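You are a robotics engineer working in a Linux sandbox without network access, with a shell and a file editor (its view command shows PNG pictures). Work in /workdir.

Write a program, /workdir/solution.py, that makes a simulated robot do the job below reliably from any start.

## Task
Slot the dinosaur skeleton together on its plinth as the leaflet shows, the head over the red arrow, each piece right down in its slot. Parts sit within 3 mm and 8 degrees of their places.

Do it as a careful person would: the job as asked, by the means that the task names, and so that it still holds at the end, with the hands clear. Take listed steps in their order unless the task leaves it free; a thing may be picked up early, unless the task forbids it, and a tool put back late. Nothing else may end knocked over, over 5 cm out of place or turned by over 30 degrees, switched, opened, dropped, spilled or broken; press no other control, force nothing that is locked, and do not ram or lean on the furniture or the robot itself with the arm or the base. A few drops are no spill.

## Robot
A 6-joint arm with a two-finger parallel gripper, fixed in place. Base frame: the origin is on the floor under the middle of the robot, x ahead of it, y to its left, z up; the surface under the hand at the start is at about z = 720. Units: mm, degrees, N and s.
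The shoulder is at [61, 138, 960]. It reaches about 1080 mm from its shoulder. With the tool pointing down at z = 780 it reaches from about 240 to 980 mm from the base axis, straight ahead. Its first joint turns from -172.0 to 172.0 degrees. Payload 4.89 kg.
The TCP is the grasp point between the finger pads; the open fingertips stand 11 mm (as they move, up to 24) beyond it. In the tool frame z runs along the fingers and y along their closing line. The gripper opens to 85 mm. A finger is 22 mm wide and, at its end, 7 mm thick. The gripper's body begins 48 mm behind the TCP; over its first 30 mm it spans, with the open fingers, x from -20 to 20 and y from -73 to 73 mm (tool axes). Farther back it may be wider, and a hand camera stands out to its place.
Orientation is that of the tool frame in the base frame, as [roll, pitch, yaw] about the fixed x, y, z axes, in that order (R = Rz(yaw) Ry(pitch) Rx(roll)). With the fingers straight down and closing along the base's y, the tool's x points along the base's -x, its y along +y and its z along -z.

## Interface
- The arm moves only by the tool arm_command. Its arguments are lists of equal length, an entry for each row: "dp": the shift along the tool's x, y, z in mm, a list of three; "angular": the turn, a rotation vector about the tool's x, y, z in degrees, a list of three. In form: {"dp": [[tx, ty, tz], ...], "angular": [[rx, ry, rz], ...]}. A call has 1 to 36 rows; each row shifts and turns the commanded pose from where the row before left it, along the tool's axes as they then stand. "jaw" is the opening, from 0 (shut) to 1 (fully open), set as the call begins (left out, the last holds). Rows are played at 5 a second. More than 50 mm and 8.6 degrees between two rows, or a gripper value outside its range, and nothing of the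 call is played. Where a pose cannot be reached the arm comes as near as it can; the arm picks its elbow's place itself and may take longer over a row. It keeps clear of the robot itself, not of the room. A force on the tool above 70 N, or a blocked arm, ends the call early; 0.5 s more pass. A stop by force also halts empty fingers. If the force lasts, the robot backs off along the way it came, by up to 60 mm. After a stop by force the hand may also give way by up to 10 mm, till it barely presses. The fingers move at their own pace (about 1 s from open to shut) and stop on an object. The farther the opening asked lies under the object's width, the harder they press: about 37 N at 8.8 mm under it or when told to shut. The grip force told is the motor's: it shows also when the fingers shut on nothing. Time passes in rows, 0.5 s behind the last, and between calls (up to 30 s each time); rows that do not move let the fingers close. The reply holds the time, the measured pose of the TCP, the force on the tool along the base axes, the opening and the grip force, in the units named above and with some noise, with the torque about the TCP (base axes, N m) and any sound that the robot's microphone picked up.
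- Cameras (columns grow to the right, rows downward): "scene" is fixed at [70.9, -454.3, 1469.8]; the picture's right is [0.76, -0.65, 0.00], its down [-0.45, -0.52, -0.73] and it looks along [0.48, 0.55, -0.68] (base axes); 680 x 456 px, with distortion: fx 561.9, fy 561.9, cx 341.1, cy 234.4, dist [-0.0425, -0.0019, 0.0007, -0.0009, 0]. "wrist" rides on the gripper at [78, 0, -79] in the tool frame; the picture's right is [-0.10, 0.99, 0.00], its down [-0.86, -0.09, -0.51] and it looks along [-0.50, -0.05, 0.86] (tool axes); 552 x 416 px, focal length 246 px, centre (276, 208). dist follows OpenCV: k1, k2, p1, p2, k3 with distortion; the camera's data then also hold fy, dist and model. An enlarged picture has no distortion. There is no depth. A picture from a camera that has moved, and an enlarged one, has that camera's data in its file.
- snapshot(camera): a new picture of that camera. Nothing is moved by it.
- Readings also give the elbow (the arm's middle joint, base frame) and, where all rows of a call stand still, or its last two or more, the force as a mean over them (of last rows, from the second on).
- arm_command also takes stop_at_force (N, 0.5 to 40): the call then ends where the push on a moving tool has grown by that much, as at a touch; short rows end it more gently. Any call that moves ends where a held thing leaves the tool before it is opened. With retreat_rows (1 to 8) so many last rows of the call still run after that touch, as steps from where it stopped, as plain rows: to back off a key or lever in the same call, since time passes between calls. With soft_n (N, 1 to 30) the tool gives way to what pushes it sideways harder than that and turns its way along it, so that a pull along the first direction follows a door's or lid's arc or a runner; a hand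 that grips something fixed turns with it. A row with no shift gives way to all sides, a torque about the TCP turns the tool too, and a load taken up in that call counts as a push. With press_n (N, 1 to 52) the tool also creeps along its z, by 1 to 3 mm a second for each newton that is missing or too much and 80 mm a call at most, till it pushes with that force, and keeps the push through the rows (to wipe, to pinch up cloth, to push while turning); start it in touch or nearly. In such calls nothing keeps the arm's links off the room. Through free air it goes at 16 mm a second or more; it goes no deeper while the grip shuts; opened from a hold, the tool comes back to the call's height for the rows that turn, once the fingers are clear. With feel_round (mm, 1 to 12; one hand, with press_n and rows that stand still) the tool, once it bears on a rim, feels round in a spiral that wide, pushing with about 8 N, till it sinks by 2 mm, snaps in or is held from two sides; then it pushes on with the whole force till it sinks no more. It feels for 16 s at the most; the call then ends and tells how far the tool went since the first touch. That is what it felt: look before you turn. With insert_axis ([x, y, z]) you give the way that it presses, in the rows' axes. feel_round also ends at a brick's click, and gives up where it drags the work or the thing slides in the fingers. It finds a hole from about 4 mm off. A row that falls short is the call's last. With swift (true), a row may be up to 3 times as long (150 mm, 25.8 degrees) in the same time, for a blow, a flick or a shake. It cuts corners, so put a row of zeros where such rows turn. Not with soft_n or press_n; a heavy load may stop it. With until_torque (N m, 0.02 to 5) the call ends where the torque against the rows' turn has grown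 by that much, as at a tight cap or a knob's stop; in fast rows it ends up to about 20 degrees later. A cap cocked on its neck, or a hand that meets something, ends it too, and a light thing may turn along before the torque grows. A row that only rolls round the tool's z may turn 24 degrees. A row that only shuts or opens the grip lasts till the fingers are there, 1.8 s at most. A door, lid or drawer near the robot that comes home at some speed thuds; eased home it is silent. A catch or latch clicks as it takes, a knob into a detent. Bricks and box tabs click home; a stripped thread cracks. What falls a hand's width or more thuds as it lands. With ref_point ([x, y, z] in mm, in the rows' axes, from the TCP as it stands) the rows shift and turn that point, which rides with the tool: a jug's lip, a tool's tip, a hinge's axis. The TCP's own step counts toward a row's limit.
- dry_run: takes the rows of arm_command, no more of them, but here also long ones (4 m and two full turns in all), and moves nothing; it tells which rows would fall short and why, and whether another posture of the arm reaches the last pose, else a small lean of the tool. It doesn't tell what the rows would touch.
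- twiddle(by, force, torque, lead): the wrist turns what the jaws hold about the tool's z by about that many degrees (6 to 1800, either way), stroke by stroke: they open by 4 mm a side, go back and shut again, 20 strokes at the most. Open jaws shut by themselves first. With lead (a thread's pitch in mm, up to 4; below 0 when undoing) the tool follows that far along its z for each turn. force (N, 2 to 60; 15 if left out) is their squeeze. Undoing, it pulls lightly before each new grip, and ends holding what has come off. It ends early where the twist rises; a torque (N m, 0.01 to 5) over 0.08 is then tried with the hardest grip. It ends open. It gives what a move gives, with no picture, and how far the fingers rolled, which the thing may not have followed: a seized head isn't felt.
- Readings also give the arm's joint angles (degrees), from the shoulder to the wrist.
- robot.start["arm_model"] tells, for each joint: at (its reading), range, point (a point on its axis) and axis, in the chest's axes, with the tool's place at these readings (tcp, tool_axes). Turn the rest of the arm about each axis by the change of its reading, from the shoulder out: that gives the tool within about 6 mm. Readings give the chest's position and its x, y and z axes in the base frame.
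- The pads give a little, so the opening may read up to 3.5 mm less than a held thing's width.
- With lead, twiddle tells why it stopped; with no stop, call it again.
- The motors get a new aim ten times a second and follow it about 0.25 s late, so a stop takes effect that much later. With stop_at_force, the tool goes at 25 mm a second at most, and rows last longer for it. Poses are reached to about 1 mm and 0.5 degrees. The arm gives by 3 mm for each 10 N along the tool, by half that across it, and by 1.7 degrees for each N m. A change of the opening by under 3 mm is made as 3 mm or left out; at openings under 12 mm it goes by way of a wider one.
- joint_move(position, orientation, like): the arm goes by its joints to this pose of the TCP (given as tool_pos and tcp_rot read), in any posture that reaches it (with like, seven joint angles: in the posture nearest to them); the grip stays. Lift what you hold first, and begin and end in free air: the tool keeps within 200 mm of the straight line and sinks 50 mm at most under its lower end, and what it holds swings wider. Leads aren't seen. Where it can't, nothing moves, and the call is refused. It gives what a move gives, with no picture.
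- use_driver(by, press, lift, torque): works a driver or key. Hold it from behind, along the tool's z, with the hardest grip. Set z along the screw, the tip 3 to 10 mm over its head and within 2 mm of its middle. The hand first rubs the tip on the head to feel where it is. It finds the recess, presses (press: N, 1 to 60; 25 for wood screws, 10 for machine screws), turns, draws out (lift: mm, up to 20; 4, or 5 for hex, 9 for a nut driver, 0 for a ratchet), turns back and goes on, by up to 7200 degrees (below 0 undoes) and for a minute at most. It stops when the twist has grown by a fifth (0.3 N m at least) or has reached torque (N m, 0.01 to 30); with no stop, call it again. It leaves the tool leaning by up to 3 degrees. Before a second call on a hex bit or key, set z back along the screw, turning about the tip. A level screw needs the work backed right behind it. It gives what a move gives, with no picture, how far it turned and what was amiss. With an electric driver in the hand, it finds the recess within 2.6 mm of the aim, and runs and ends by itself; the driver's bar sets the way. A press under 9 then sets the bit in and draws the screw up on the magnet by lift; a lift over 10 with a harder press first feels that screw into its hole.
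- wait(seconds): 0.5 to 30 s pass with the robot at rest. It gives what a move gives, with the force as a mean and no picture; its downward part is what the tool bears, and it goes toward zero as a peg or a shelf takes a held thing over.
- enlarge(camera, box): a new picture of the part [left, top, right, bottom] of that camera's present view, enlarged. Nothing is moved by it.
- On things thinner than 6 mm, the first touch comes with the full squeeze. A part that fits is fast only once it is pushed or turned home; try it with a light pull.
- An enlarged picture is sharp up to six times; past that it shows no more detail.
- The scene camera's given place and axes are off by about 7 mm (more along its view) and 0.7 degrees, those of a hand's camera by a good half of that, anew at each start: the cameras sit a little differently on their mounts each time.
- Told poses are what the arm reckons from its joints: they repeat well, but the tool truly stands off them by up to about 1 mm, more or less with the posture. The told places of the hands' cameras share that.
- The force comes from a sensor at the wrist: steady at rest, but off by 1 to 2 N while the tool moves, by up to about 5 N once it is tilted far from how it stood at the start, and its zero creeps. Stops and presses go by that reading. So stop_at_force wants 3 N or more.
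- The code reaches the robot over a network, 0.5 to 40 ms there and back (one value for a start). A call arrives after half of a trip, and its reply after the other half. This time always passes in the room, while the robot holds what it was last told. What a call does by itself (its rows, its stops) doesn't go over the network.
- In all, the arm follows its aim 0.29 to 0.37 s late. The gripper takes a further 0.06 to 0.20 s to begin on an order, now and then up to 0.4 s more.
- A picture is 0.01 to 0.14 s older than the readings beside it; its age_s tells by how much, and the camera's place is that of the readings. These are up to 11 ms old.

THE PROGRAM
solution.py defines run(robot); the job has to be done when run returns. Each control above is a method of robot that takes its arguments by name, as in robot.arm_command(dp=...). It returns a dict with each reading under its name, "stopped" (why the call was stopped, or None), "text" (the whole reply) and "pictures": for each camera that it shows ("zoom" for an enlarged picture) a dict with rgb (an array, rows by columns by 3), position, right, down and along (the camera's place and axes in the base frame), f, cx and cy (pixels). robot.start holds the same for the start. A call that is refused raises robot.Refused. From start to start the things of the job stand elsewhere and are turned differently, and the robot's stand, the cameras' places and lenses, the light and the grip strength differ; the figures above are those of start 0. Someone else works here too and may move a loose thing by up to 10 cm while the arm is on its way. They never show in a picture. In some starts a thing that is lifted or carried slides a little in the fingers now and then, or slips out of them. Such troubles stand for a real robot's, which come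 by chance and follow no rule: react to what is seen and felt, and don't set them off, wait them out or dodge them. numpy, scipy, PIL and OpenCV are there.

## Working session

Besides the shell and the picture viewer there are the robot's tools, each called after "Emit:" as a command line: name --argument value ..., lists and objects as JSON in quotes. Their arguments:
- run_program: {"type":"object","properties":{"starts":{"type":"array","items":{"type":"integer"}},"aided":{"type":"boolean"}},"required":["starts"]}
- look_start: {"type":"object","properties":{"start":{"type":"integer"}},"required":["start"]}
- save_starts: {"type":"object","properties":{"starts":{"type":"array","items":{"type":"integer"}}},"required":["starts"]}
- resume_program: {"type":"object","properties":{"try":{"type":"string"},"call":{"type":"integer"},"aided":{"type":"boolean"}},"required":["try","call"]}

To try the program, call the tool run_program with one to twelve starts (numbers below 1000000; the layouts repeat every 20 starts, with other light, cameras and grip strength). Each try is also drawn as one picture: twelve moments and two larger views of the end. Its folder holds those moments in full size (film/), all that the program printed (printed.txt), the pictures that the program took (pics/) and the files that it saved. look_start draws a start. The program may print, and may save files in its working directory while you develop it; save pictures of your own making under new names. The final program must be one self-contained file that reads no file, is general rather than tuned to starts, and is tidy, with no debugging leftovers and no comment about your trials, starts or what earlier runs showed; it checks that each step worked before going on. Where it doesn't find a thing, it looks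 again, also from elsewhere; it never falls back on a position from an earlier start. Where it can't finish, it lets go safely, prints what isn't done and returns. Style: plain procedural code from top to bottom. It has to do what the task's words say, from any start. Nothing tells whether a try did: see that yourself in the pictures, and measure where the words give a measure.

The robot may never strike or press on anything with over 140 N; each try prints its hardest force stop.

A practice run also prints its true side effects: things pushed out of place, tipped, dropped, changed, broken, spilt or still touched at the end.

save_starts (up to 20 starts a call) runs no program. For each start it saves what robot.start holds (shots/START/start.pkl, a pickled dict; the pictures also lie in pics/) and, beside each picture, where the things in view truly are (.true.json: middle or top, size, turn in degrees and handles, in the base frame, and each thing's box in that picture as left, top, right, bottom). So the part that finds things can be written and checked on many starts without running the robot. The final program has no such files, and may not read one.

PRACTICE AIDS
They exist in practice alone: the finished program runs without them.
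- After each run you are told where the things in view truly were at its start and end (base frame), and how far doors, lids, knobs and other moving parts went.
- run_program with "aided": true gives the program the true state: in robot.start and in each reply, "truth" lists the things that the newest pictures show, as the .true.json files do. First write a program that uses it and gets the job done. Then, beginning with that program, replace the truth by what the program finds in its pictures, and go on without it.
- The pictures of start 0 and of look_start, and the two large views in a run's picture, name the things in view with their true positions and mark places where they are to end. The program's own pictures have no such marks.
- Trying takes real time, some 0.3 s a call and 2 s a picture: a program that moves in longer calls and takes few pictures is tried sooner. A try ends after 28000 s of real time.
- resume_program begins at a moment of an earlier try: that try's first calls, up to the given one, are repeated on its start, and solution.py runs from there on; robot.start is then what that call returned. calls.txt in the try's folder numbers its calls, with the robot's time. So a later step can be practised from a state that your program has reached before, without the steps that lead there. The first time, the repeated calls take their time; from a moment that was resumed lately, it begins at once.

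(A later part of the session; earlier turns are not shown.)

```bash
cd /workdir && cat src/00_head* src/10_models* src/20_geom*
```

```text
"""Slots the dinosaur skeleton together on its plinth.

Every part of the kit is a flat plate of known outline, so each is found and measured by fitting its
edges in the pictures. The plinth gives the kit's size and calibrates both cameras. Poses are 4 x 4
matrices in the base frame; units are mm, degrees and N.
"""
from itertools import product

import cv2
import numpy as np
from scipy.spatial.transform import Rotation

# Outlines of the kit's plates in mm at nominal size. The cross pieces are symmetric: their right
# halves are given, with y up from the foot.
HALF_OUTLINES = {
    "foreleg": """
        12.5,73 21.2,53.9 19.3,30.6 16.4,17.5 16.3,1.4 17.8,0 34.1,0 35.6,1.4 35.7,17 31.7,30.7
        38.5,53.8 35.7,78.8 21.3,103.9 11.7,105.9 5.2,105.7 3.2,102.6 3.2,92.4""",
    "hind leg": """
        15.5,73.1 29.8,54 27.9,31 25,17.4 25,1.9 26.2,0 42.9,0 44.4,1.5 44.3,17.7 40.4,30.8
        47.2,54 44.4,79 26.5,104 12.7,105.9 5.2,105.9 3.2,102.9 3.2,92.6""",
    "large rib": """
        3.2,60.6 3.2,50.1 5.1,47.1 10.4,47.2 11.5,48.4 12.1,54.7 14.2,55.1 20.8,50.4 27.7,42.5
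        31.8,34.9 35.2,24.6 36.9,12.5 35.9,1.3 37.1,0 43.4,0 44.7,1.4 45.4,13.9 43.7,27.8
        39.2,41.8 32.1,53.9 23.8,62.5 12.1,69.7 11.4,72.1 8.5,73 7.6,85.7 3.7,89.5""",
    "medium rib": """
        3.2,49.9 3.2,39.5 5.1,36.5 10,36.5 11.4,37.5 11.7,42.9 14,43.7 18.8,39.9 24.2,32.7
        27.9,24.2 29.4,16.9 29.7,9.6 28.6,1.3 30.2,0 36.5,0 37.8,1.6 38.7,12.3 37.1,24.6 33.7,35.4
        27.5,46 20.7,52.8 12.1,58.4 11.4,61 8.8,62.5 7.4,74.6 4.4,78.7""",
    "small rib": """
        3.2,38.4 3.2,27.9 5.1,25 10.3,25 11.4,26 11.8,29.7 14.1,30.5 16.7,27.8 20,22.2 21.8,15.5
        21.9,8.1 20.4,1.4 21.7,0 28.3,0 29.8,1.3 30.9,11 29.9,21.3 26.2,31.6 20.9,39.2 12,46.5
        11.5,49.3 8.7,51 7.9,63.5 4,67.4""",
    "tail bone": """
        3.2,12.5 3.2,2.9 5.2,0 11.4,0 12.6,1.3 12.6,12.5 19.6,18.8 19.2,20.9 8.5,25.6 6.7,36.6
        2.8,39.5""",
    "frill": """
        3.2,14.5 3.2,2.9 5.2,0 18.5,0 19.9,2.7 25.7,6.3 31.3,11.4 35.8,17.9 38.2,24.6 42.7,26.4
        44.8,29.9 43.6,34.7 37.9,37.9 36.7,41.8 39.6,46.2 38.6,51 34.2,53.4 29.3,52.1 25.2,56.4
        24.7,62.3 21.1,65.2 16.8,64.8 13.8,62 6.5,63.7 5,67.2 1.5,69.4""",
    "horns": """
        3.2,12.3 3.2,2.8 5.1,0 13.2,0 15.2,17 23.8,32.3 25.7,52.2 24.7,53.2 21.3,53.3 14.7,35.6
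        5.5,27.5""",
}
# The backbone has x toward the head and its origin midway between the ends of its two leg slots.
BACKBONE_OUTLINE = """
    -207.2,-27.8 -206.2,-28.8 -182.6,-28.8 -142.3,-20.6 -106.4,-14.3 -82.2,-13.5 -80.2,-10.4
    -80.2,0.1 -73.9,0.1 -73.9,-9.8 -72.7,-12.4 -39.2,-4.8 -0.1,1 39.1,-4.8 72.7,-12.4 73.9,-10.4
    73.9,0 80.1,0 80.3,-10.6 82.1,-13.3 102,-13.4 125.8,-25 148.5,-28.8 182.8,-28.9 188.5,-22.1
    176.3,-17.6 176.5,-15.4 187.3,-15.6 195.7,-20.3 197.8,-19.5 195.2,-6 182.8,5.7 179.4,25.7
    177.8,26 170.3,10.7 163.5,9.8 149,16.5 141.4,17.7 140,15.6 139.9,6.6 133.5,6.7 133.5,15.3
    131.2,19.1 125.1,20.1 115,19.7 113,16.9 112.9,8 106.6,8 106.6,16.7 104.8,19.2 100,19.3 78,21.9
    57.1,26.9 56.3,25.4 56.2,16.8 49.9,16.7 49.7,25.1 47.2,29.5 36.9,32.1 35.1,29.8 34.9,20.9
    28.7,20.9 28.6,29.6 26.2,33 15.5,34.2 14,31.9 13.9,23 7.7,23 7.5,32.1 5.7,34.8 -0.1,35.2
    -5.5,34.9 -7.2,32.3 -7,23.3 -13.3,23.3 -13.5,32 -15.3,34.4 -26.3,33.6 -28.4,30.4 -28.6,21.8
    -34.9,21.7 -35.2,30.5 -36.5,33 -47.5,30.7 -49.6,26.7 -49.8,18.1 -56.2,17.9 -56,26.3 -57.3,28.4
    -75.9,24.6 -98.1,18.4 -100.7,14 -100.9,5.6 -107.2,5.5 -107.2,13.6 -109.5,15.5 -123.5,11.4
    -126,6.3 -126,-1.9 -132.4,-1.8 -132.3,6.6 -133.5,8.4 -148.5,3.8 -150.9,-1.5 -150.9,-9.9
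    -157.5,-9.9 -157.5,-1.1 -158.5,0.3 -182.7,-7.7 -207.1,-23.1"""
THICKNESS = 5.97
PLINTH_SIZE = (260.0, 120.3, 19.4)
PLINTH_SLOTS = ((77.0, 6.4, 71.9), (-77.0, 6.4, 89.2))  # place along the plinth, width, length
ARROW = ((95.7, -19.1), (124.4, 0.0), (95.7, 19.1))
PLINTH_SLOT_DEPTH = 13.2
LEGS, LEG_PLACE = ("foreleg", "hind leg"), 77.0
JOINT_DEPTH = 27.0  # how far two slotted plates slide into one another, at most
HOVER = JOINT_DEPTH + 14  # how far over its seat a piece is held to be measured
# The leaflet's order, with each piece's place along the skeleton.
STEPS = (("foreleg", 77.0), ("hind leg", -77.0), ("backbone", 0.0), ("large rib", -10.3),
         ("large rib", 10.7), ("medium rib", -31.8), ("medium rib", 31.8), ("small rib", -52.9),
         ("small rib", 53.0), ("tail bone", -104.0), ("tail bone", -129.2), ("tail bone", -154.2),
         ("frill", 109.8), ("horns", 136.7))
# Where the fingertips may take each kind of piece, in its outline's axes.
GRIPS = {"foreleg": [(0, 80)], "hind leg": [(0, 80)], "backbone": [(15, 7)],
         "large rib": [(0, 76.5)], "medium rib": [(0, 66)], "small rib": [(0, 55)],
         "tail bone": [(0, 28.5)], "frill": [(0, 44)], "horns": [(14, 30), (-14, 30)]}
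# Where a fallen piece may be pinched by its edges: x, y, the closing line's angle, and the width.
PINCHES = {"foreleg": [(28.3, 57, 15, 19), (26, 19, 0, 19), (16, 89, 90, 33)],
           "hind leg": [(37.3, 56, 10, 19), (34.6, 19, 0, 19), (14, 89, 90, 33)],
           "backbone": [(0, 17, 90, 35), (42, 13, 81, 36), (-42, 13, 99, 37), (92, 3, 88, 34),
                        (-92, 3, 97, 34)],
           "large rib": [(0, 83, 0, 16), (39, 27, 15, 9)],
           "medium rib": [(0, 72.3, 0, 16), (32.5, 24, 15, 9)],
           "small rib": [(0, 61, 0, 16), (26, 14, 5, 9)],
           "tail bone": [(0, 20.5, 0, 39), (0, 20, 90, 40)],
           "frill": [(0, 47, 0, 79), (0, 35, 90, 70), (1.3, 32.6, 59, 76)],
           "horns": [(0, 52, 0, 51), (0, 8, 0, 29), (19.5, 38, -12, 9)]}
# How a piece may be put down to be taken anew: cost, tilt from lying flat, and roll in its plane.
# It stands, rights itself, lies flat, or falls flat.
RESTING_POSTURES = ((0, 90, 0), (8, 90, 20), (8, 90, -20), (15, 0, 0), (15, 180, 0), (25, 50, 90),
                    (25, 50, -90), (25, 50, 180), (25, 130, 90), (25, 130, -90), (25, 130, 180))
STEEPEST_LEAN = 57.0  # of the tool from the vertical
LANES = (-155.0, 105.0)  # across the board: the ways past the racks and the skeleton
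CARRYING_HEIGHT = 30.0
LEAFLET_FOOT = 180.0  # across the board; the leaflet leans back from there
PLINTH_TOP_GUESS = 746.0
RACK_HEIGHT = 17.0
BOARD_SIZE = (320.0, 790.0)  # across and along, at most
SKELETON_HEIGHT = 160.0
ARM_GIVE = 0.4  # mm for each newton along the tool
ROCKING_TORQUE = 140.0  # N mm about a leg, from which on the backbone may lift off the other
COLOURS = {  # hue from, hue to, saturation from, saturation to
    "foreleg": (125, 200, 0.25, 1), "hind leg": (62, 135, 0.3, 1), "backbone": (22, 55, 0.2, 0.8),
    "large rib": (-20, 21, 0.45, 1), "medium rib": (8, 35, 0.55, 1), "small rib": (25, 62, 0.55, 1),
    "frill": (195, 245, 0.25, 1), "horns": (10, 80, 0.02, 0.6), "tail bone": (250, 352, 0.22, 1),
}
# The grid over the board on which loose pieces are looked for, in the work frame, and the
# directions of edge that are told apart there.
GRID_CORNER, GRID_CELL, GRID_SIZE = (-240, -495, -12), 3.0, (160, 331, 60)
TANGENTS = np.array([way / np.linalg.norm(way) for way in np.array([*np.ndindex(3, 3, 3)])[:13] - 1])
PROBE_WEIGHTS = np.repeat([1 / 90, 0.35 / 30, -0.3 / 30], [90, 30, 30])  # rim, face, surroundings

X, Y, Z = np.eye(3)


# ---------------------------------------------------------------- poses

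def pose(axes=np.eye(3), origin=(0, 0, 0)):
    matrix = np.eye(4)
    matrix[:3, :3], matrix[:3, 3] = axes, origin
    return matrix


def shift(*vector):
    return pose(origin=vector)


def turn(vector):
    return pose(Rotation.from_rotvec(vector, degrees=True).as_matrix())


def inverse(matrix):
    return pose(matrix[:3, :3].T, -matrix[:3, :3].T @ matrix[:3, 3])


def apply(matrix, points):
    return np.asarray(points) @ matrix[:3, :3].T + matrix[:3, 3]


def turn_of(matrix):
    return Rotation.from_matrix(matrix[:3, :3]).as_rotvec(degrees=True)


def nudged(matrix, change, pivot=np.zeros(3)):
    """The pose shifted by change[:3] and turned by change[3:] about a pivot, in its own axes."""
    return matrix @ shift(*(pivot + change[:3])) @ turn(change[3:]) @ shift(*-pivot)


def gap_between(first, second):
    """How much two poses differ: millimetres of shift and degrees of turn together."""
    step = inverse(first) @ second
    return np.linalg.norm([*step[:3, 3], *turn_of(step)])


def unit(vectors):
    return vectors / np.maximum(np.linalg.norm(vectors, axis=-1, keepdims=True), 1e-9)


def heading(vector):
    return np.degrees(np.arctan2(vector[1], vector[0]))


def wrapped(angle):
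    return (angle + 180) % 360 - 180


def pointing_down(position, yaw):
    """A tool pose with the fingers down; the hand camera then looks toward the heading yaw."""
    return shift(*position) @ turn(yaw * Z) @ pose(np.diag([-1.0, 1.0, -1.0]))


# ---------------------------------------------------------------- shapes

def parse_outline(text):
    return np.array([pair.split(",") for pair in text.split()], float)


def rectangle(middle_x, length, width):
    return np.array([(-1, -1), (1, -1), (1, 1), (-1, 1)]) * (length / 2, width / 2) + (middle_x, 0)


def inside(shape, points):
    """Which of the points (x, y) lie within a plate's outline."""
    a, b = shape["sides"]
    x, y = points[:, :1], points[:, 1:2]
    spans = (a[:, 1] > y) != (b[:, 1] > y)
    cut = a[:, 0] + (y - a[:, 1]) * (b[:, 0] - a[:, 0]) / (b[:, 1] - a[:, 1] + 1e-12)
    return (spans & (x < cut)).sum(1) % 2 == 1


def crossings(kind, x):
    """The heights at which a piece's outline crosses the vertical at x."""
    a, b = KIT[kind]["sides"]
    spans = (a[:, 0] > x) != (b[:, 0] > x)
    a, b = a[spans], b[spans]
    return a[:, 1] + (x - a[:, 0]) * (b[:, 1] - a[:, 1]) / (b[:, 0] - a[:, 0])


def make_shape(loops, thickness, marks=(), spacing=1.5, bevel=0.14):
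    """A plate between z = -thickness / 2 and +thickness / 2, with sample points on its edges.

    The first loop runs anticlockwise and holes clockwise; marks are printed on the +z face. An edge
    sample is a point, its tangent and the normals of the two faces that meet there.
    """
    half, edges = thickness / 2, []
    for number, loop in enumerate([*loops, *marks]):
        corners = np.c_[loop, np.zeros(len(loop))]
        sides = np.roll(corners, -1, 0) - corners
        normals = np.cross(unit(sides), Z)
        for corner, side, normal, before in zip(corners, sides, normals, np.roll(normals, 1, 0)):
            count = round(np.linalg.norm(side) / spacing)
            for point in corner + np.outer((np.arange(count) + 0.5) / max(count, 1), side):
                if number >= len(loops):
                    edges.append((point + half * Z, unit(side), Z, Z))
                else:
                    edges += [(point + half * face - bevel * (face + normal), unit(side), face,
                               normal) for face in (Z, -Z)]
            if number < len(loops) and np.cross(before, normal)[2] > 0:
                edges += [(corner + z * half * Z, Z, before, normal) for z in (-0.4, 0.4)]
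    shape = {"half": half, "edges": np.array(edges), "outline": loops[0],
             "sides": (np.vstack(loops), np.vstack([np.roll(loop, -1, 0) for loop in loops])),
             "low": loops[0].min(0), "high": loops[0].max(0)}
    evenly = np.outer(np.arange(1500), (0.7548777, 0.5698403)) % 1
    points = shape["low"] + evenly * (shape["high"] - shape["low"])
    deep = np.all([inside(shape, points + 1.5 * way[:2]) for way in (X, -X, Y, -Y)], 0)
    shape["face"] = np.c_[points, np.zeros(len(points))][deep][:150]
    return shape


def make_kit():
    kit = {"backbone": make_shape([parse_outline(BACKBONE_OUTLINE)], THICKNESS, spacing=2.0)}
    for kind, text in HALF_OUTLINES.items():
        right = parse_outline(text)
        kit[kind] = make_shape([np.vstack([right, right[::-1] * (-1, 1)])], THICKNESS)
    slots = [rectangle(*slot)[::-1] for slot in PLINTH_SLOTS]
    kit["plinth"] = make_shape([rectangle(0, *PLINTH_SIZE[:2]), *slots], PLINTH_SIZE[2],
                               [np.array(ARROW)], spacing=3.0, bevel=0)
    return kit


KIT = make_kit()


def hidden_by(shape, placing, points, eye):
    """Which points a plate hides from the eye; placing maps the plate's axes to the base frame."""
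    back = np.linalg.inv(placing)
    start = apply(back, points)
    ray = apply(back, eye) - start + 1e-9
    bounds = np.array([[*shape["low"] - 1, -shape["half"]], [*shape["high"] + 1, shape["half"]]])
    cuts = (bounds[:, None] - start) / ray
    near, far = np.maximum(cuts.min(0).max(1), 0), np.minimum(cuts.max(0).min(1), 1)
    hidden = near < far
    if hidden.any():
        first = (start + ray * near[:, None])[hidden, :2]
        run = (ray * (far - near)[:, None])[hidden, None, :2]
        a, b = shape["sides"]
        side, gap = b - a, a - first[:, None]
        cross = run[..., 0] * side[:, 1] - run[..., 1] * side[:, 0] + 1e-12
        on_run = (gap[..., 0] * side[:, 1] - gap[..., 1] * side[:, 0]) / cross
        on_side = (gap[..., 0] * run[..., 1] - gap[..., 1] * run[..., 0]) / cross
        crossed = (abs(on_run - 0.5) < 0.5) & (abs(on_side - 0.5) < 0.5)
        hidden[hidden] = crossed.any(1) | inside(shape, first)
    return hidden


def fingertip_reach(opening):
    """How far the fingertips stand beyond the TCP: they swing on links as the jaws open."""
    return np.sqrt(57.2 ** 2 - (opening / 2 - 5.5) ** 2) - 33.0


def plate(loop, thickness):
    return {"half": thickness / 2, "low": np.min(loop, 0), "high": np.max(loop, 0),
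            "sides": (np.array(loop), np.roll(loop, -1, 0))}


def hand_plates(tool, opening, margin):
    """The gripper as a few plates, each with its placing."""
    side = opening / 2 - 0.3 * margin
    tip = fingertip_reach(opening) + margin
    pad, finger = side + 7 + 1.3 * margin, side + 13.5 + 1.3 * margin
    parts = [([(side, tip), (side, tip - 39), (pad, tip - 39), (pad, tip)], 22),
             ([(pad, tip - 6), (pad, tip - 45), (finger, tip - 45), (finger, tip - 8)], 16),
             ([(side, tip - 38), (3, -95), (21, -95), (finger + 1, tip - 38)], 39),
             ([(finger, tip - 38), (30, -90), (side + 62, -70), (side + 31, tip - 46)], 27),
             ([(0, -48), (0, -300), (45, -300), (45, -80), (22, -48)], 42),
             ([(0, -90), (0, -300), (45, -300), (45, -90)], 90)]
    return [(plate(loop, width + 2 * margin), tool @ pose(np.c_[way * Y, Z, way * X]))
            for loop, width in parts for way in (1, -1)]


def arm_plates(tool, opening, margin):
    """The gripper, its camera and the arm's wrist as plates, each with its placing."""
    wrist = apply(tool, -242 * Z)
    outward = (wrist - 60 * X)[:2]
    bearing = heading(outward) - np.degrees(np.arcsin(min(131 / np.linalg.norm(outward), 1)))
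    left = apply(turn(bearing * Z), Y)
    back = unit(np.cross(left, tool[:3, 2]))
    return hand_plates(tool, opening, margin) + [
        (plate(rectangle(20, 164 + 2 * margin, 40 + 2 * margin), 52 + 2 * margin),
         tool @ shift(0, 0, -100)),
        (plate(rectangle(100, 130, 250), 130),
         pose(np.c_[back, left, np.cross(back, left)], wrist - 65 * left))]
```

```bash
cd /workdir && cat src/30* src/40* src/50*
```

```text
# ---------------------------------------------------------------- pictures

def told_pose(picture):
    u, _, v = np.linalg.svd(np.array([picture[axis] for axis in ("right", "down", "along")]).T)
    return pose(u @ v, picture["position"])


def make_view(picture, mount, tool, opening):
    """A picture with what is needed to measure in it; mount corrects its camera's told pose."""
    rgb = np.asarray(picture["rgb"], np.float32)
    tone = cv2.GaussianBlur(60 * np.log(rgb + 45), (0, 0), 0.8)
    noise = np.median(np.linalg.norm(tone[:, 2:] - tone[:, :-2], axis=2)) / 2
    return {"rgb": rgb, "tone": tone, "noise": max(noise, 0.15), "told": told_pose(picture),
            "mount": mount, "f": picture["f"], "tool": tool,
            "centre": np.array([picture["cx"], picture["cy"]]) - 0.5,
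            "hand": hand_plates(tool, opening, 1.5)}


def camera_pose(view):
    return view["told"] @ view["mount"]["pose"]


def project(view, points):
    """Pixels and depths of points in the base frame."""
    seen = apply(inverse(camera_pose(view)), points)
    depth = np.maximum(seen[..., 2], 1.0)
    return seen[..., :2] / depth[..., None] * view["f"] + view["centre"], depth


def in_picture(view, pixels, margin=3):
    rows, columns = view["rgb"].shape[:2]
    return ((pixels >= margin) & (pixels < (columns - 1 - margin, rows - 1 - margin))).all(-1)


def read_pixels(image, pixels):
    pixels = pixels.astype(np.float32)
    return cv2.remap(image, pixels[..., 0], pixels[..., 1], cv2.INTER_LINEAR,
                     borderMode=cv2.BORDER_REPLICATE)


def look_up(image, pixels, *layer):
    """The values at the nearest pixels; the border's stand for all that lie outside."""
    columns = np.clip(pixels[..., 0] + 0.5, 0, image.shape[1] - 1).astype(int)
    rows = np.clip(pixels[..., 1] + 0.5, 0, image.shape[0] - 1).astype(int)
    return image[(rows, columns, *layer)]


def direction_bin(x, y):
    return np.round(np.arctan2(y, x) * 12 / np.pi).astype(int) % 12


def edge_distances(view):
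    """For twelve directions of an edge's normal, each pixel's distance to such an edge."""
    if "distances" not in view:
        dx, dy = (cv2.Sobel(view["tone"], cv2.CV_32F, *way) / 8 for way in ((1, 0), (0, 1)))
        xx, yy, xy = (dx * dx).sum(2), (dy * dy).sum(2), (dx * dy).sum(2)
        angle = np.arctan2(2 * xy, xx - yy) / 2
        strength = 20 * np.sqrt(np.hypot(xx - yy, 2 * xy)) / view["noise"]
        gx, gy = strength * np.cos(angle), strength * np.sin(angle)
        edges = cv2.Canny(gx.astype(np.int16), gy.astype(np.int16), 55, 90, L2gradient=True) > 0
        bins = direction_bin(gx, gy)
        layers = [~(edges & ((bins - k + 1) % 12 <= 2)) for k in range(12)]
        distances = np.dstack([cv2.distanceTransform(layer.astype(np.uint8), cv2.DIST_L2, 3)
                               for layer in layers])
        distances[[0, -1]] = distances[:, [0, -1]] = 200
        view["distances"] = np.minimum(distances, 200).astype(np.float16)
    return view["distances"]


# ---------------------------------------------------------------- fitting plates to pictures

def placing_of(job, body, view):
    """Maps a body's nominal outline to the base frame. A held body's pose is in the tool frame."""
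    place = view["tool"] @ body["pose"] if body.get("held") else body["pose"]
    return place @ np.diag([job["scale"]] * 3 + [1])


def unhidden(job, body, view, points):
    """Which points of a body lie in the picture, clear of the hand and of all known bodies."""
    eye = camera_pose(view)[:3, 3]
    clear = in_picture(view, project(view, points)[0])
    if not body.get("held"):
        clear &= points[:, 2] > body.get("hidden below", -np.inf)
    bodies = [body] + [other for other in job["skeleton"] + job["loose"]
                       if other is not body and not other["kind"] == body["kind"] == "plinth"]
    plates = [(KIT[other["kind"]], placing_of(job, other, view)) for other in bodies]
    for shape, placing in plates + view["hand"]:
        clear[clear] = ~hidden_by(shape, placing, points[clear], eye)
    return clear


def visible_edges(job, body, view):
    """A body's edge samples that show in a view: points, pixels, normals, depths, silhouette."""
    placing = placing_of(job, body, view)
    points, tangents, first, second = KIT[body["kind"]]["edges"].transpose(1, 0, 2)
    to_eye = unit(apply(np.linalg.inv(placing), camera_pose(view)[:3, 3]) - points)
    facing = np.c_[(to_eye * first).sum(1), (to_eye * second).sum(1)]
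    silhouette = facing[:, 0] * facing[:, 1] < 0
    pixels, depth = project(view, apply(placing, points))
    along = project(view, apply(placing, points + tangents))[0] - pixels
    per_mm = view["f"] / depth
    narrowest = facing.min(1) * 2 * KIT[body["kind"]]["half"] * per_mm
    keep = silhouette | ((narrowest > 3) & (tangents[:, 2] == 0))
    keep &= np.linalg.norm(along, axis=1) > 0.3 * per_mm
    if body["kind"] == "plinth":
        keep &= first[:, 2] > 0
    keep[keep] = unhidden(job, body, view, apply(placing, points + 0.25 * (first + second))[keep])
    normals = unit(along[:, ::-1] * (1, -1))
    return points[keep], pixels[keep], normals[keep], depth[keep], silhouette[keep]


def match_edges(job, body, view, reach):
    """Pairs each visible edge sample with the likeliest edge within reach pixels of it."""
    points, pixels, normals, _, silhouette = visible_edges(job, body, view)
    offsets, found = np.zeros(len(points)), np.zeros(len(points), bool)
    if len(points):
        steps = np.arange(-reach - 1, reach + 1.01, 0.5)
        line = pixels[:, None] + normals[:, None] * steps[:, None]
        along = (normals[:, ::-1] * (1, -1))[:, None]
        profile = sum(read_pixels(view["tone"], line + k * along) for k in (-1.5, 0, 1.5)) / 3
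        slope = np.linalg.norm(profile[:, 2:] - profile[:, :-2], axis=2)
        left, middle, right = slope[:, :-2], slope[:, 1:-1], slope[:, 2:]
        peaks = (middle > left) & (middle >= right) & (middle > 2.2 * view["noise"])
        merit = peaks * np.sqrt(middle) * np.exp(-(steps[2:-2] / reach) ** 2)
        best = np.arange(len(points)), merit.argmax(1)
        bend = np.minimum((left - 2 * middle + right)[best], -1e-6)
        offsets, found = steps[2:-2][best[1]] + 0.25 * (left - right)[best] / bend, peaks[best]
    return {"body": body, "view": view, "points": points[found], "normals": normals[found],
            "pixels": (pixels + normals * offsets[:, None])[found],
            "offsets": np.where(found, offsets, np.inf), "silhouette": silhouette}


def free(node, spread, pivot=np.zeros(3)):
    """Frees a body's or a mount's pose for a fit, with the expected error in its own axes."""
    return {"node": node, "start": node["pose"].copy(), "spread": np.array(spread, float),
            "pivot": np.array(pivot, float)}


def solve(job, matches, freedoms, softness=1.0, fit_scale=False):
    """Robust least squares on matched edges; changes the freed poses and, if asked, the scale."""
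    size = 6 * len(freedoms) + 1
    prior = np.r_[np.concatenate([f["spread"] for f in freedoms]), 0.05 if fit_scale else 1e-7]
    for _ in range(4):
        normal = np.diag(prior ** -2)
        pull = np.zeros(size)
        for k, freedom in enumerate(freedoms):
            moved, pivot = inverse(freedom["start"]) @ freedom["node"]["pose"], freedom["pivot"]
            pull[6 * k:6 * k + 6] = -np.r_[apply(moved, pivot) - pivot, turn_of(moved)]
        pull = normal @ pull
        for match in matches:
            body, view, normals = match["body"], match["view"], match["normals"]
            to_camera = inverse(camera_pose(view)) @ placing_of(job, body, view)
            seen = apply(to_camera, match["points"])
            ray, per_mm = seen[:, :2] / seen[:, 2:], view["f"] / seen[:, 2]
            error = ((match["pixels"] - ray * view["f"] - view["centre"]) * normals).sum(1)
            in_camera = np.c_[normals, -(normals * ray).sum(1)] * per_mm[:, None]
            in_body = in_camera @ to_camera[:3, :3] / job["scale"]
            rows = np.zeros((len(error), size))
            rows[:, -1] = (in_body * match["points"]).sum(1)
            for k, freedom in enumerate(freedoms):
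                if freedom["node"] is body:
                    arm = match["points"] * job["scale"] - freedom["pivot"]
                    rows[:, 6 * k:6 * k + 6] = np.c_[in_body, np.radians(np.cross(arm, in_body))]
                elif freedom["node"] is view["mount"]:
                    twist = np.radians(np.cross(seen, in_camera))
                    rows[:, 6 * k:6 * k + 6] = -np.c_[in_camera, twist]
            noise = np.hypot(0.4, 0.1 * per_mm) * softness
            weight = 1 / (noise ** 2 + error ** 2) / 4
            normal += rows.T @ (rows * weight[:, None])
            pull += rows.T @ (weight * error)
        change = np.linalg.solve(normal, pull)
        job["scale"] += change[-1]
        for k, freedom in enumerate(freedoms):
            node = freedom["node"]
            node["pose"] = nudged(node["pose"], change[6 * k:6 * k + 6], freedom["pivot"])
    return np.linalg.inv(normal)


def refine(job, bodies, views, freedoms, reaches=(4, 3, 2, 2), fit_scale=False):
    for reach in reaches:
        matches = [match_edges(job, body, view, reach) for body in bodies for view in views]
        covariance = solve(job, matches, freedoms, reach / 2, fit_scale)
    return covariance


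def support(job, body, views):
    """The share of a body's visible edge samples that lie on edges in the pictures."""
    hits = total = 0
    for view in views:
        depth = project(view, placing_of(job, body, view)[:3, 3])[1]
        match = match_edges(job, body, view, 2)
        weight = np.where(match["silhouette"], 1.0, 0.4)
        hits += weight[abs(match["offsets"]) < np.hypot(0.8, 0.2 * view["f"] / depth)].sum()
        total += weight.sum()
    return hits / (total + 5)


def align(job, body, views, span, pivot=np.zeros(3), count=3000):
    """Moves a body, by up to span in its own axes, to where its edges best meet the pictures'."""
    random, span = np.random.default_rng(0), np.array(span, float)
    samples = []
    for view in views:
        points, _, normals, depth, _ = visible_edges(job, body, view)
        if len(points) > 10:
            some = random.permutation(len(points))[:160]
            samples.append((view, points[some] * job["scale"] - pivot,
                            direction_bin(*normals[some].T), view["f"] / depth.mean()))
    if not samples:
        return
    best = np.zeros((1, 6))
    for share in (1, 0.3, 0.12, 0.05):
        changes = best[random.integers(len(best), size=count)]
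        changes = np.vstack([best, changes + share * span * random.uniform(-1, 1, (count, 6))])
        turns = Rotation.from_rotvec(changes[:, 3:], degrees=True).as_matrix()
        cost = 0
        for view, points, bins, per_mm in samples:
            moved = points @ turns.transpose(0, 2, 1) + (changes[:, :3] + pivot)[:, None]
            pixels = project(view, apply(placing_of(job, body, view), moved / job["scale"]))[0]
            cap = 1.5 + 0.3 * share * span[:3].max() * per_mm
            gaps = look_up(edge_distances(view), pixels, bins).astype(np.float32)
            cost = cost + np.minimum(gaps / cap, 1).sum(1)
        best = changes[np.argsort(cost)[:round(30 * share) + 2]]
    body["pose"] = nudged(body["pose"], best[0], pivot)


# ---------------------------------------------------------------- the robot

def tool_pose(job):
    reading = job["reading"]
    axes = Rotation.from_euler("xyz", reading["tcp_rot"], degrees=True).as_matrix()
    return pose(axes, reading["tool_pos"])


def tool_yaw(tool):
    """The heading of a tool pose, whatever its lean."""
    axes = tool[:3, :3] * (-1, 1, -1)
    return np.degrees(np.arctan2(axes[1, 0] - axes[0, 1], axes[0, 0] + axes[1, 1]))


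def path_between(start, end, step, twist=8):
    """Poses from start to end, eased at both ends. The wrist never turns through the back."""
    yaws = tool_yaw(start), tool_yaw(end)
    first, last = (turn(-yaw * Z) @ pose(tool[:3, :3]) for yaw, tool in zip(yaws, (start, end)))
    lean, run = turn_of(inverse(first) @ last), end[:3, 3] - start[:3, 3]
    angle = abs(yaws[1] - yaws[0]) + np.linalg.norm(lean)
    count = max(int(np.ceil(max(np.linalg.norm(run) / step, angle / twist))), 1)
    slow = step < 10 or (count < 2 and np.linalg.norm(run) < 10)
    paces = [1] * count if slow else [0.4] + [1] * (count - 1) + [0.45, 0.15]
    return [shift(*(start[:3, 3] + share * run)) @ turn((yaws[0] + share * (yaws[1] - yaws[0])) * Z)
            @ first @ turn(share * lean) for share in np.cumsum(paces) / count]


def rows_of(poses):
    steps = [inverse(before) @ after for before, after in zip(poses, poses[1:])]
    return {"dp": [step[:3, 3].tolist() for step in steps],
            "angular": [turn_of(step).tolist() for step in steps]}


def in_reach(job, *targets):
    """Whether the arm could go through these poses."""
    poses = [tool_pose(job)]
    for target in targets:
        path = path_between(poses[-1], target, 40)
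        poses += [path[(len(path) - 1) * third // 3] for third in (1, 2, 3)]
    return "would fall short" not in job["robot"].dry_run(**rows_of(poses))["text"]


def move(job, *targets, step=40, settle=1, **options):
    """Moves the tool through the target poses; False if it was stopped or fell short."""
    poses = [tool_pose(job)]
    for target in targets:
        poses += path_between(poses[-1], target, step)
    poses += poses[-1:] * settle
    for first in range(0, len(poses) - 1, 36):
        job["reading"] = job["robot"].arm_command(**rows_of(poses[first:first + 37]), **options)
        if job["reading"]["stopped"] or "out of reach" in job["reading"]["text"]:
            if not job["reading"]["stopped"]: note("SHORT", [l for l in job["reading"]["text"].split("\n") if "out of reach" in l])  #D
            return False
    return True


def move_by(job, vector, **options):
    return move(job, shift(*vector) @ tool_pose(job), **options)


def clear_height(job):
    """The height of the TCP at which the fingers pass over the finished skeleton."""
    return job["work"][2, 3] + SKELETON_HEIGHT * job["scale"] + 40


def travel(job, target, load=0.0, **options):
    """Goes to a pose up, across and down, with the fingers and their load clear of the skeleton."""
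    here = tool_pose(job)
    height = clear_height(job) + load
    if np.linalg.norm((target - here)[:2, 3]) < 3:
        return move(job, target, **options)
    corners = [shift(0, 0, height - end[2, 3]) @ end for end in (here, target)
               if end[2, 3] < height - 1]
    return move(job, *corners, target, **options)


def set_jaws(job, opening):
    move(job, settle=2, jaw=opening / 85)


def look(job, camera, points=None, margin=15):
    """A new view, enlarged on the given points; None if they are not in the camera's field."""
    robot, tool, mount = job["robot"], tool_pose(job), job["mounts"][camera]
    whole = robot.start["pictures"][camera]
    size = np.array(whole["rgb"].shape[1::-1])
    if points is None:
        picture = dict(robot.snapshot(camera=camera)["pictures"][camera])
        if picture.get("dist") is not None:
            f, cx, cy = picture["f"], picture["cx"], picture["cy"]
            matrix = np.array([[f, 0, cx], [0, f, cy], [0, 0, 1]])
            picture["rgb"] = cv2.undistort(picture["rgb"], matrix, np.array(picture["dist"]))
    else:
        told = tool @ job["hand camera"] if camera == "wrist" else told_pose(whole)
        lens = {"told": told, "mount": mount, "f": whole["f"], "centre": (whole["cx"], whole["cy"])}
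        pixels, depth = project(lens, points)
        border = margin * whole["f"] / depth.mean()
        low, high = np.clip([pixels.min(0) - border, pixels.max(0) + border], 0, size)
        if (high - low).min() < 8:
            return None
        least = max(1 / 6, whole["f"] / depth.mean() / 3)  # at most three pixels to the mm
        span = size * min(max(*(high - low) / size, least), 0.95)
        corner = np.clip((low + high - span) / 2, 0, size - span)
        box = [int(value) for value in (*corner, *(corner + span))]
        picture = robot.enlarge(camera=camera, box=box)["pictures"]["zoom"]
    return make_view(picture, mount, tool, job["reading"]["opening"])


def corners_of(job, body):
    """The corners of a body's outline in the base frame."""
    outline = KIT[body["kind"]]["outline"]
    return apply(placing_of(job, body, {"tool": tool_pose(job)}), np.c_[outline, 0 * outline[:, 0]])


# ---------------------------------------------------------------- the plinth and the cameras

def plinth_guesses(view, top):
    """Likely poses of the plinth, from matching its pattern in the view as seen from above."""
    cell, corner = 4.0, np.array([50.0, -850.0])
    columns, rows = np.meshgrid(np.arange(290), np.arange(425))
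    ground = np.dstack([corner[0] + cell * columns, corner[1] + cell * rows, 0 * rows + top])
    pixels = project(view, ground)[0]
    red, green, blue = np.log(read_pixels(view["rgb"], pixels) + 20).transpose(2, 0, 1)
    plan = np.dstack([green, 2 * (red - green), 2 * (green - blue)])
    plan[~in_picture(view, pixels)] = plan.mean((0, 1))
    offsets = np.dstack([*np.meshgrid(*[np.arange(-42, 43) * cell] * 2), np.zeros((85, 85))])
    found = []
    for yaw in range(0, 360, 4):
        x, y, _ = apply(turn(-yaw * Z), offsets).transpose(2, 0, 1)
        beyond = np.maximum(abs(x) - PLINTH_SIZE[0] / 2, abs(y) - PLINTH_SIZE[1] / 2)
        pattern = np.where(beyond[..., None] < 0, (0.8, 0.2, 0.7), 0.0)
        for place, width, length in PLINTH_SLOTS:
            pattern[(abs(x - place) < width * 0.6) & (abs(y) < length / 2)] = (-0.2, 0.2, 0.5)
        pattern[(x > ARROW[0][0]) & (1.5 * abs(y) < ARROW[1][0] - x)] = (0.0, 1.8, 0.3)
        pattern = (pattern - pattern[beyond < 20].mean(0)) * (beyond < 20)[..., None]
        scores = cv2.matchTemplate(plan, pattern.astype(np.float32), cv2.TM_CCOEFF_NORMED)
        _, score, _, at = cv2.minMaxLoc(scores)
        middle = corner + cell * (np.array(at) + 42)
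        found.append((score, shift(*middle, top - PLINTH_SIZE[2] / 2) @ turn(yaw * Z)))
    peaks = [found[k] for k in range(len(found))
             if found[k][0] >= max(found[(k + n) % len(found)][0] for n in range(-4, 5))]
    return [guess for _, guess in sorted(peaks, key=lambda peak: -peak[0])[:4]]


def plinth_colour(job, plinth, view, points):
    """The median colour at some points of the plinth's top."""
    points = np.c_[points, np.full(len(points), PLINTH_SIZE[2] / 2)]
    pixels = project(view, apply(placing_of(job, plinth, view), points))[0]
    return np.median(look_up(view["rgb"], pixels), 0)


def fit_plinth(job, guess, view, span):
    """The plinth as one view alone places it, or None if it does not show there."""
    plinth = {"kind": "plinth", "pose": guess}
    align(job, plinth, [view], [span, span, span, 0, 0, 4], count=5000)
    refine(job, [plinth], [view], [free(plinth, [30, 30, 30, 1, 1, 3])], (8, 6, 4, 3, 2, 2))
    return plinth if support(job, plinth, [view]) > 0.6 else None


def spot_plinth(job, camera, top):
    """Looks for the plinth, with its red arrow, anywhere in a camera's field.

    One view cannot tell size from distance, so the plinth is taken to be at the height top.
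    """
    whole = look(job, camera)
    for guess in plinth_guesses(whole, top):
        view = look(job, camera, corners_of(job, {"kind": "plinth", "pose": guess}), margin=50)
        plinth = view and fit_plinth(job, guess, view, 25)
        if plinth:
            arrow = np.mean(ARROW, 0) + 0.3 * (ARROW - np.mean(ARROW, 0))
            here, there = (plinth_colour(job, plinth, view, way * arrow) + 5 for way in (1, -1))
            if here[0] / here[1] > 1.25 * there[0] / there[1]:
                eye, middle = camera_pose(view)[:3, 3], plinth["pose"][:3, 3]
                ratio = (eye[2] - top + PLINTH_SIZE[2] / 2) / (eye[2] - middle[2])
                plinth["pose"][:3, 3] = eye + ratio * (middle - eye)
                job["scale"] *= ratio
                return plinth
    return None


def find_plinth(job, top):
    """Finds the plinth with either camera, moving the arm about if it does not show."""
    for bearing in (None, 0, 30, -30):
        if bearing is not None:
            move(job, turn(bearing * Z) @ pointing_down((520, 0, top + 340), 0))
        for camera in ("scene", "wrist"):
            plinth = spot_plinth(job, camera, top)
            if plinth:
                return plinth
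    return None


def work_frame(job):
    """A frame on the board under the plinth: x across it, away from the robot, and z up."""
    plinth = job["plinth"]["pose"]
    across = plinth[:3, 1] * np.sign(plinth[:2, 1] @ plinth[:2, 3])
    foot = plinth[:3, 3] - job["scale"] * PLINTH_SIZE[2] / 2 * Z
    return shift(*foot) @ turn(heading(across) * Z)


def plinth_matches(job, views, span):
    """The plinth's edges in each view that shows it, wherever the camera's error puts them."""
    plinth = job["plinth"]
    fits = [(fit_plinth(job, plinth["pose"], view, span), view) for view in views if view]
    return [dict(match_edges(job, fit, view, 2), body=plinth) for fit, view in fits if fit]


def calibrate_hand_camera(job):
    """Finds the hand camera's mounting error, the plinth's pose and the kit's size together."""
    plinth, mount, work = job["plinth"], job["mounts"]["wrist"], work_frame(job)
    stations = [((0, 0, 240), 0, (0, 0)), ((0, 25, 175), 75, (0, 0)), ((0, 0, 190), 20, (20, 0)),
                ((25, 0, 190), 0, (0, 18)), ((-50, 0, 180), 0, (0, -18)),
                ((0, 0, 190), -20, (-20, 0)), ((0, -25, 175), -75, (0, 0)),
                ((0, 0, 150), 0, (0, 0))]
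    views = []
    for position, yaw, lean in stations:
        move(job, work @ pointing_down(position, yaw) @ turn([*lean, 0]), settle=2)
        views.append(look(job, "wrist", corners_of(job, plinth), margin=30))
    matches = plinth_matches(job, views, 35)
    if len(matches) < 6:
        return False
    plinth["pose"] = shift(*plinth["pose"][:3, 3]) @ turn(heading(plinth["pose"][:3, 0]) * Z)
    freedoms = [free(plinth, [50, 50, 50, 0.05, 0.05, 10]), free(mount, [8, 8, 8, 1, 1, 1])]
    for softness in (60, 15, 4):
        solve(job, matches, [dict(f, spread=f["spread"] * softness ** 0.5) for f in freedoms],
              softness, fit_scale=True)
    views = [match["view"] for match in matches]
    refine(job, [plinth], views, freedoms, fit_scale=True)
    return support(job, plinth, views) > 0.75


def calibrate_scene_camera(job, views):
    """Corrects the scene camera's pose so that it sees the plinth where the hand camera does."""
    plinth, mount = job["plinth"], job["mounts"]["scene"]
    matches = plinth_matches(job, views, 35)
    if not matches:
        return False
    freedoms = [free(mount, [10, 10, 15, 1, 1, 1])]
    for softness in (60, 15, 4):
        solve(job, matches, freedoms, softness)
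    views = [match["view"] for match in matches]
    refine(job, [plinth], views, freedoms)
    return support(job, plinth, views) > 0.55
```

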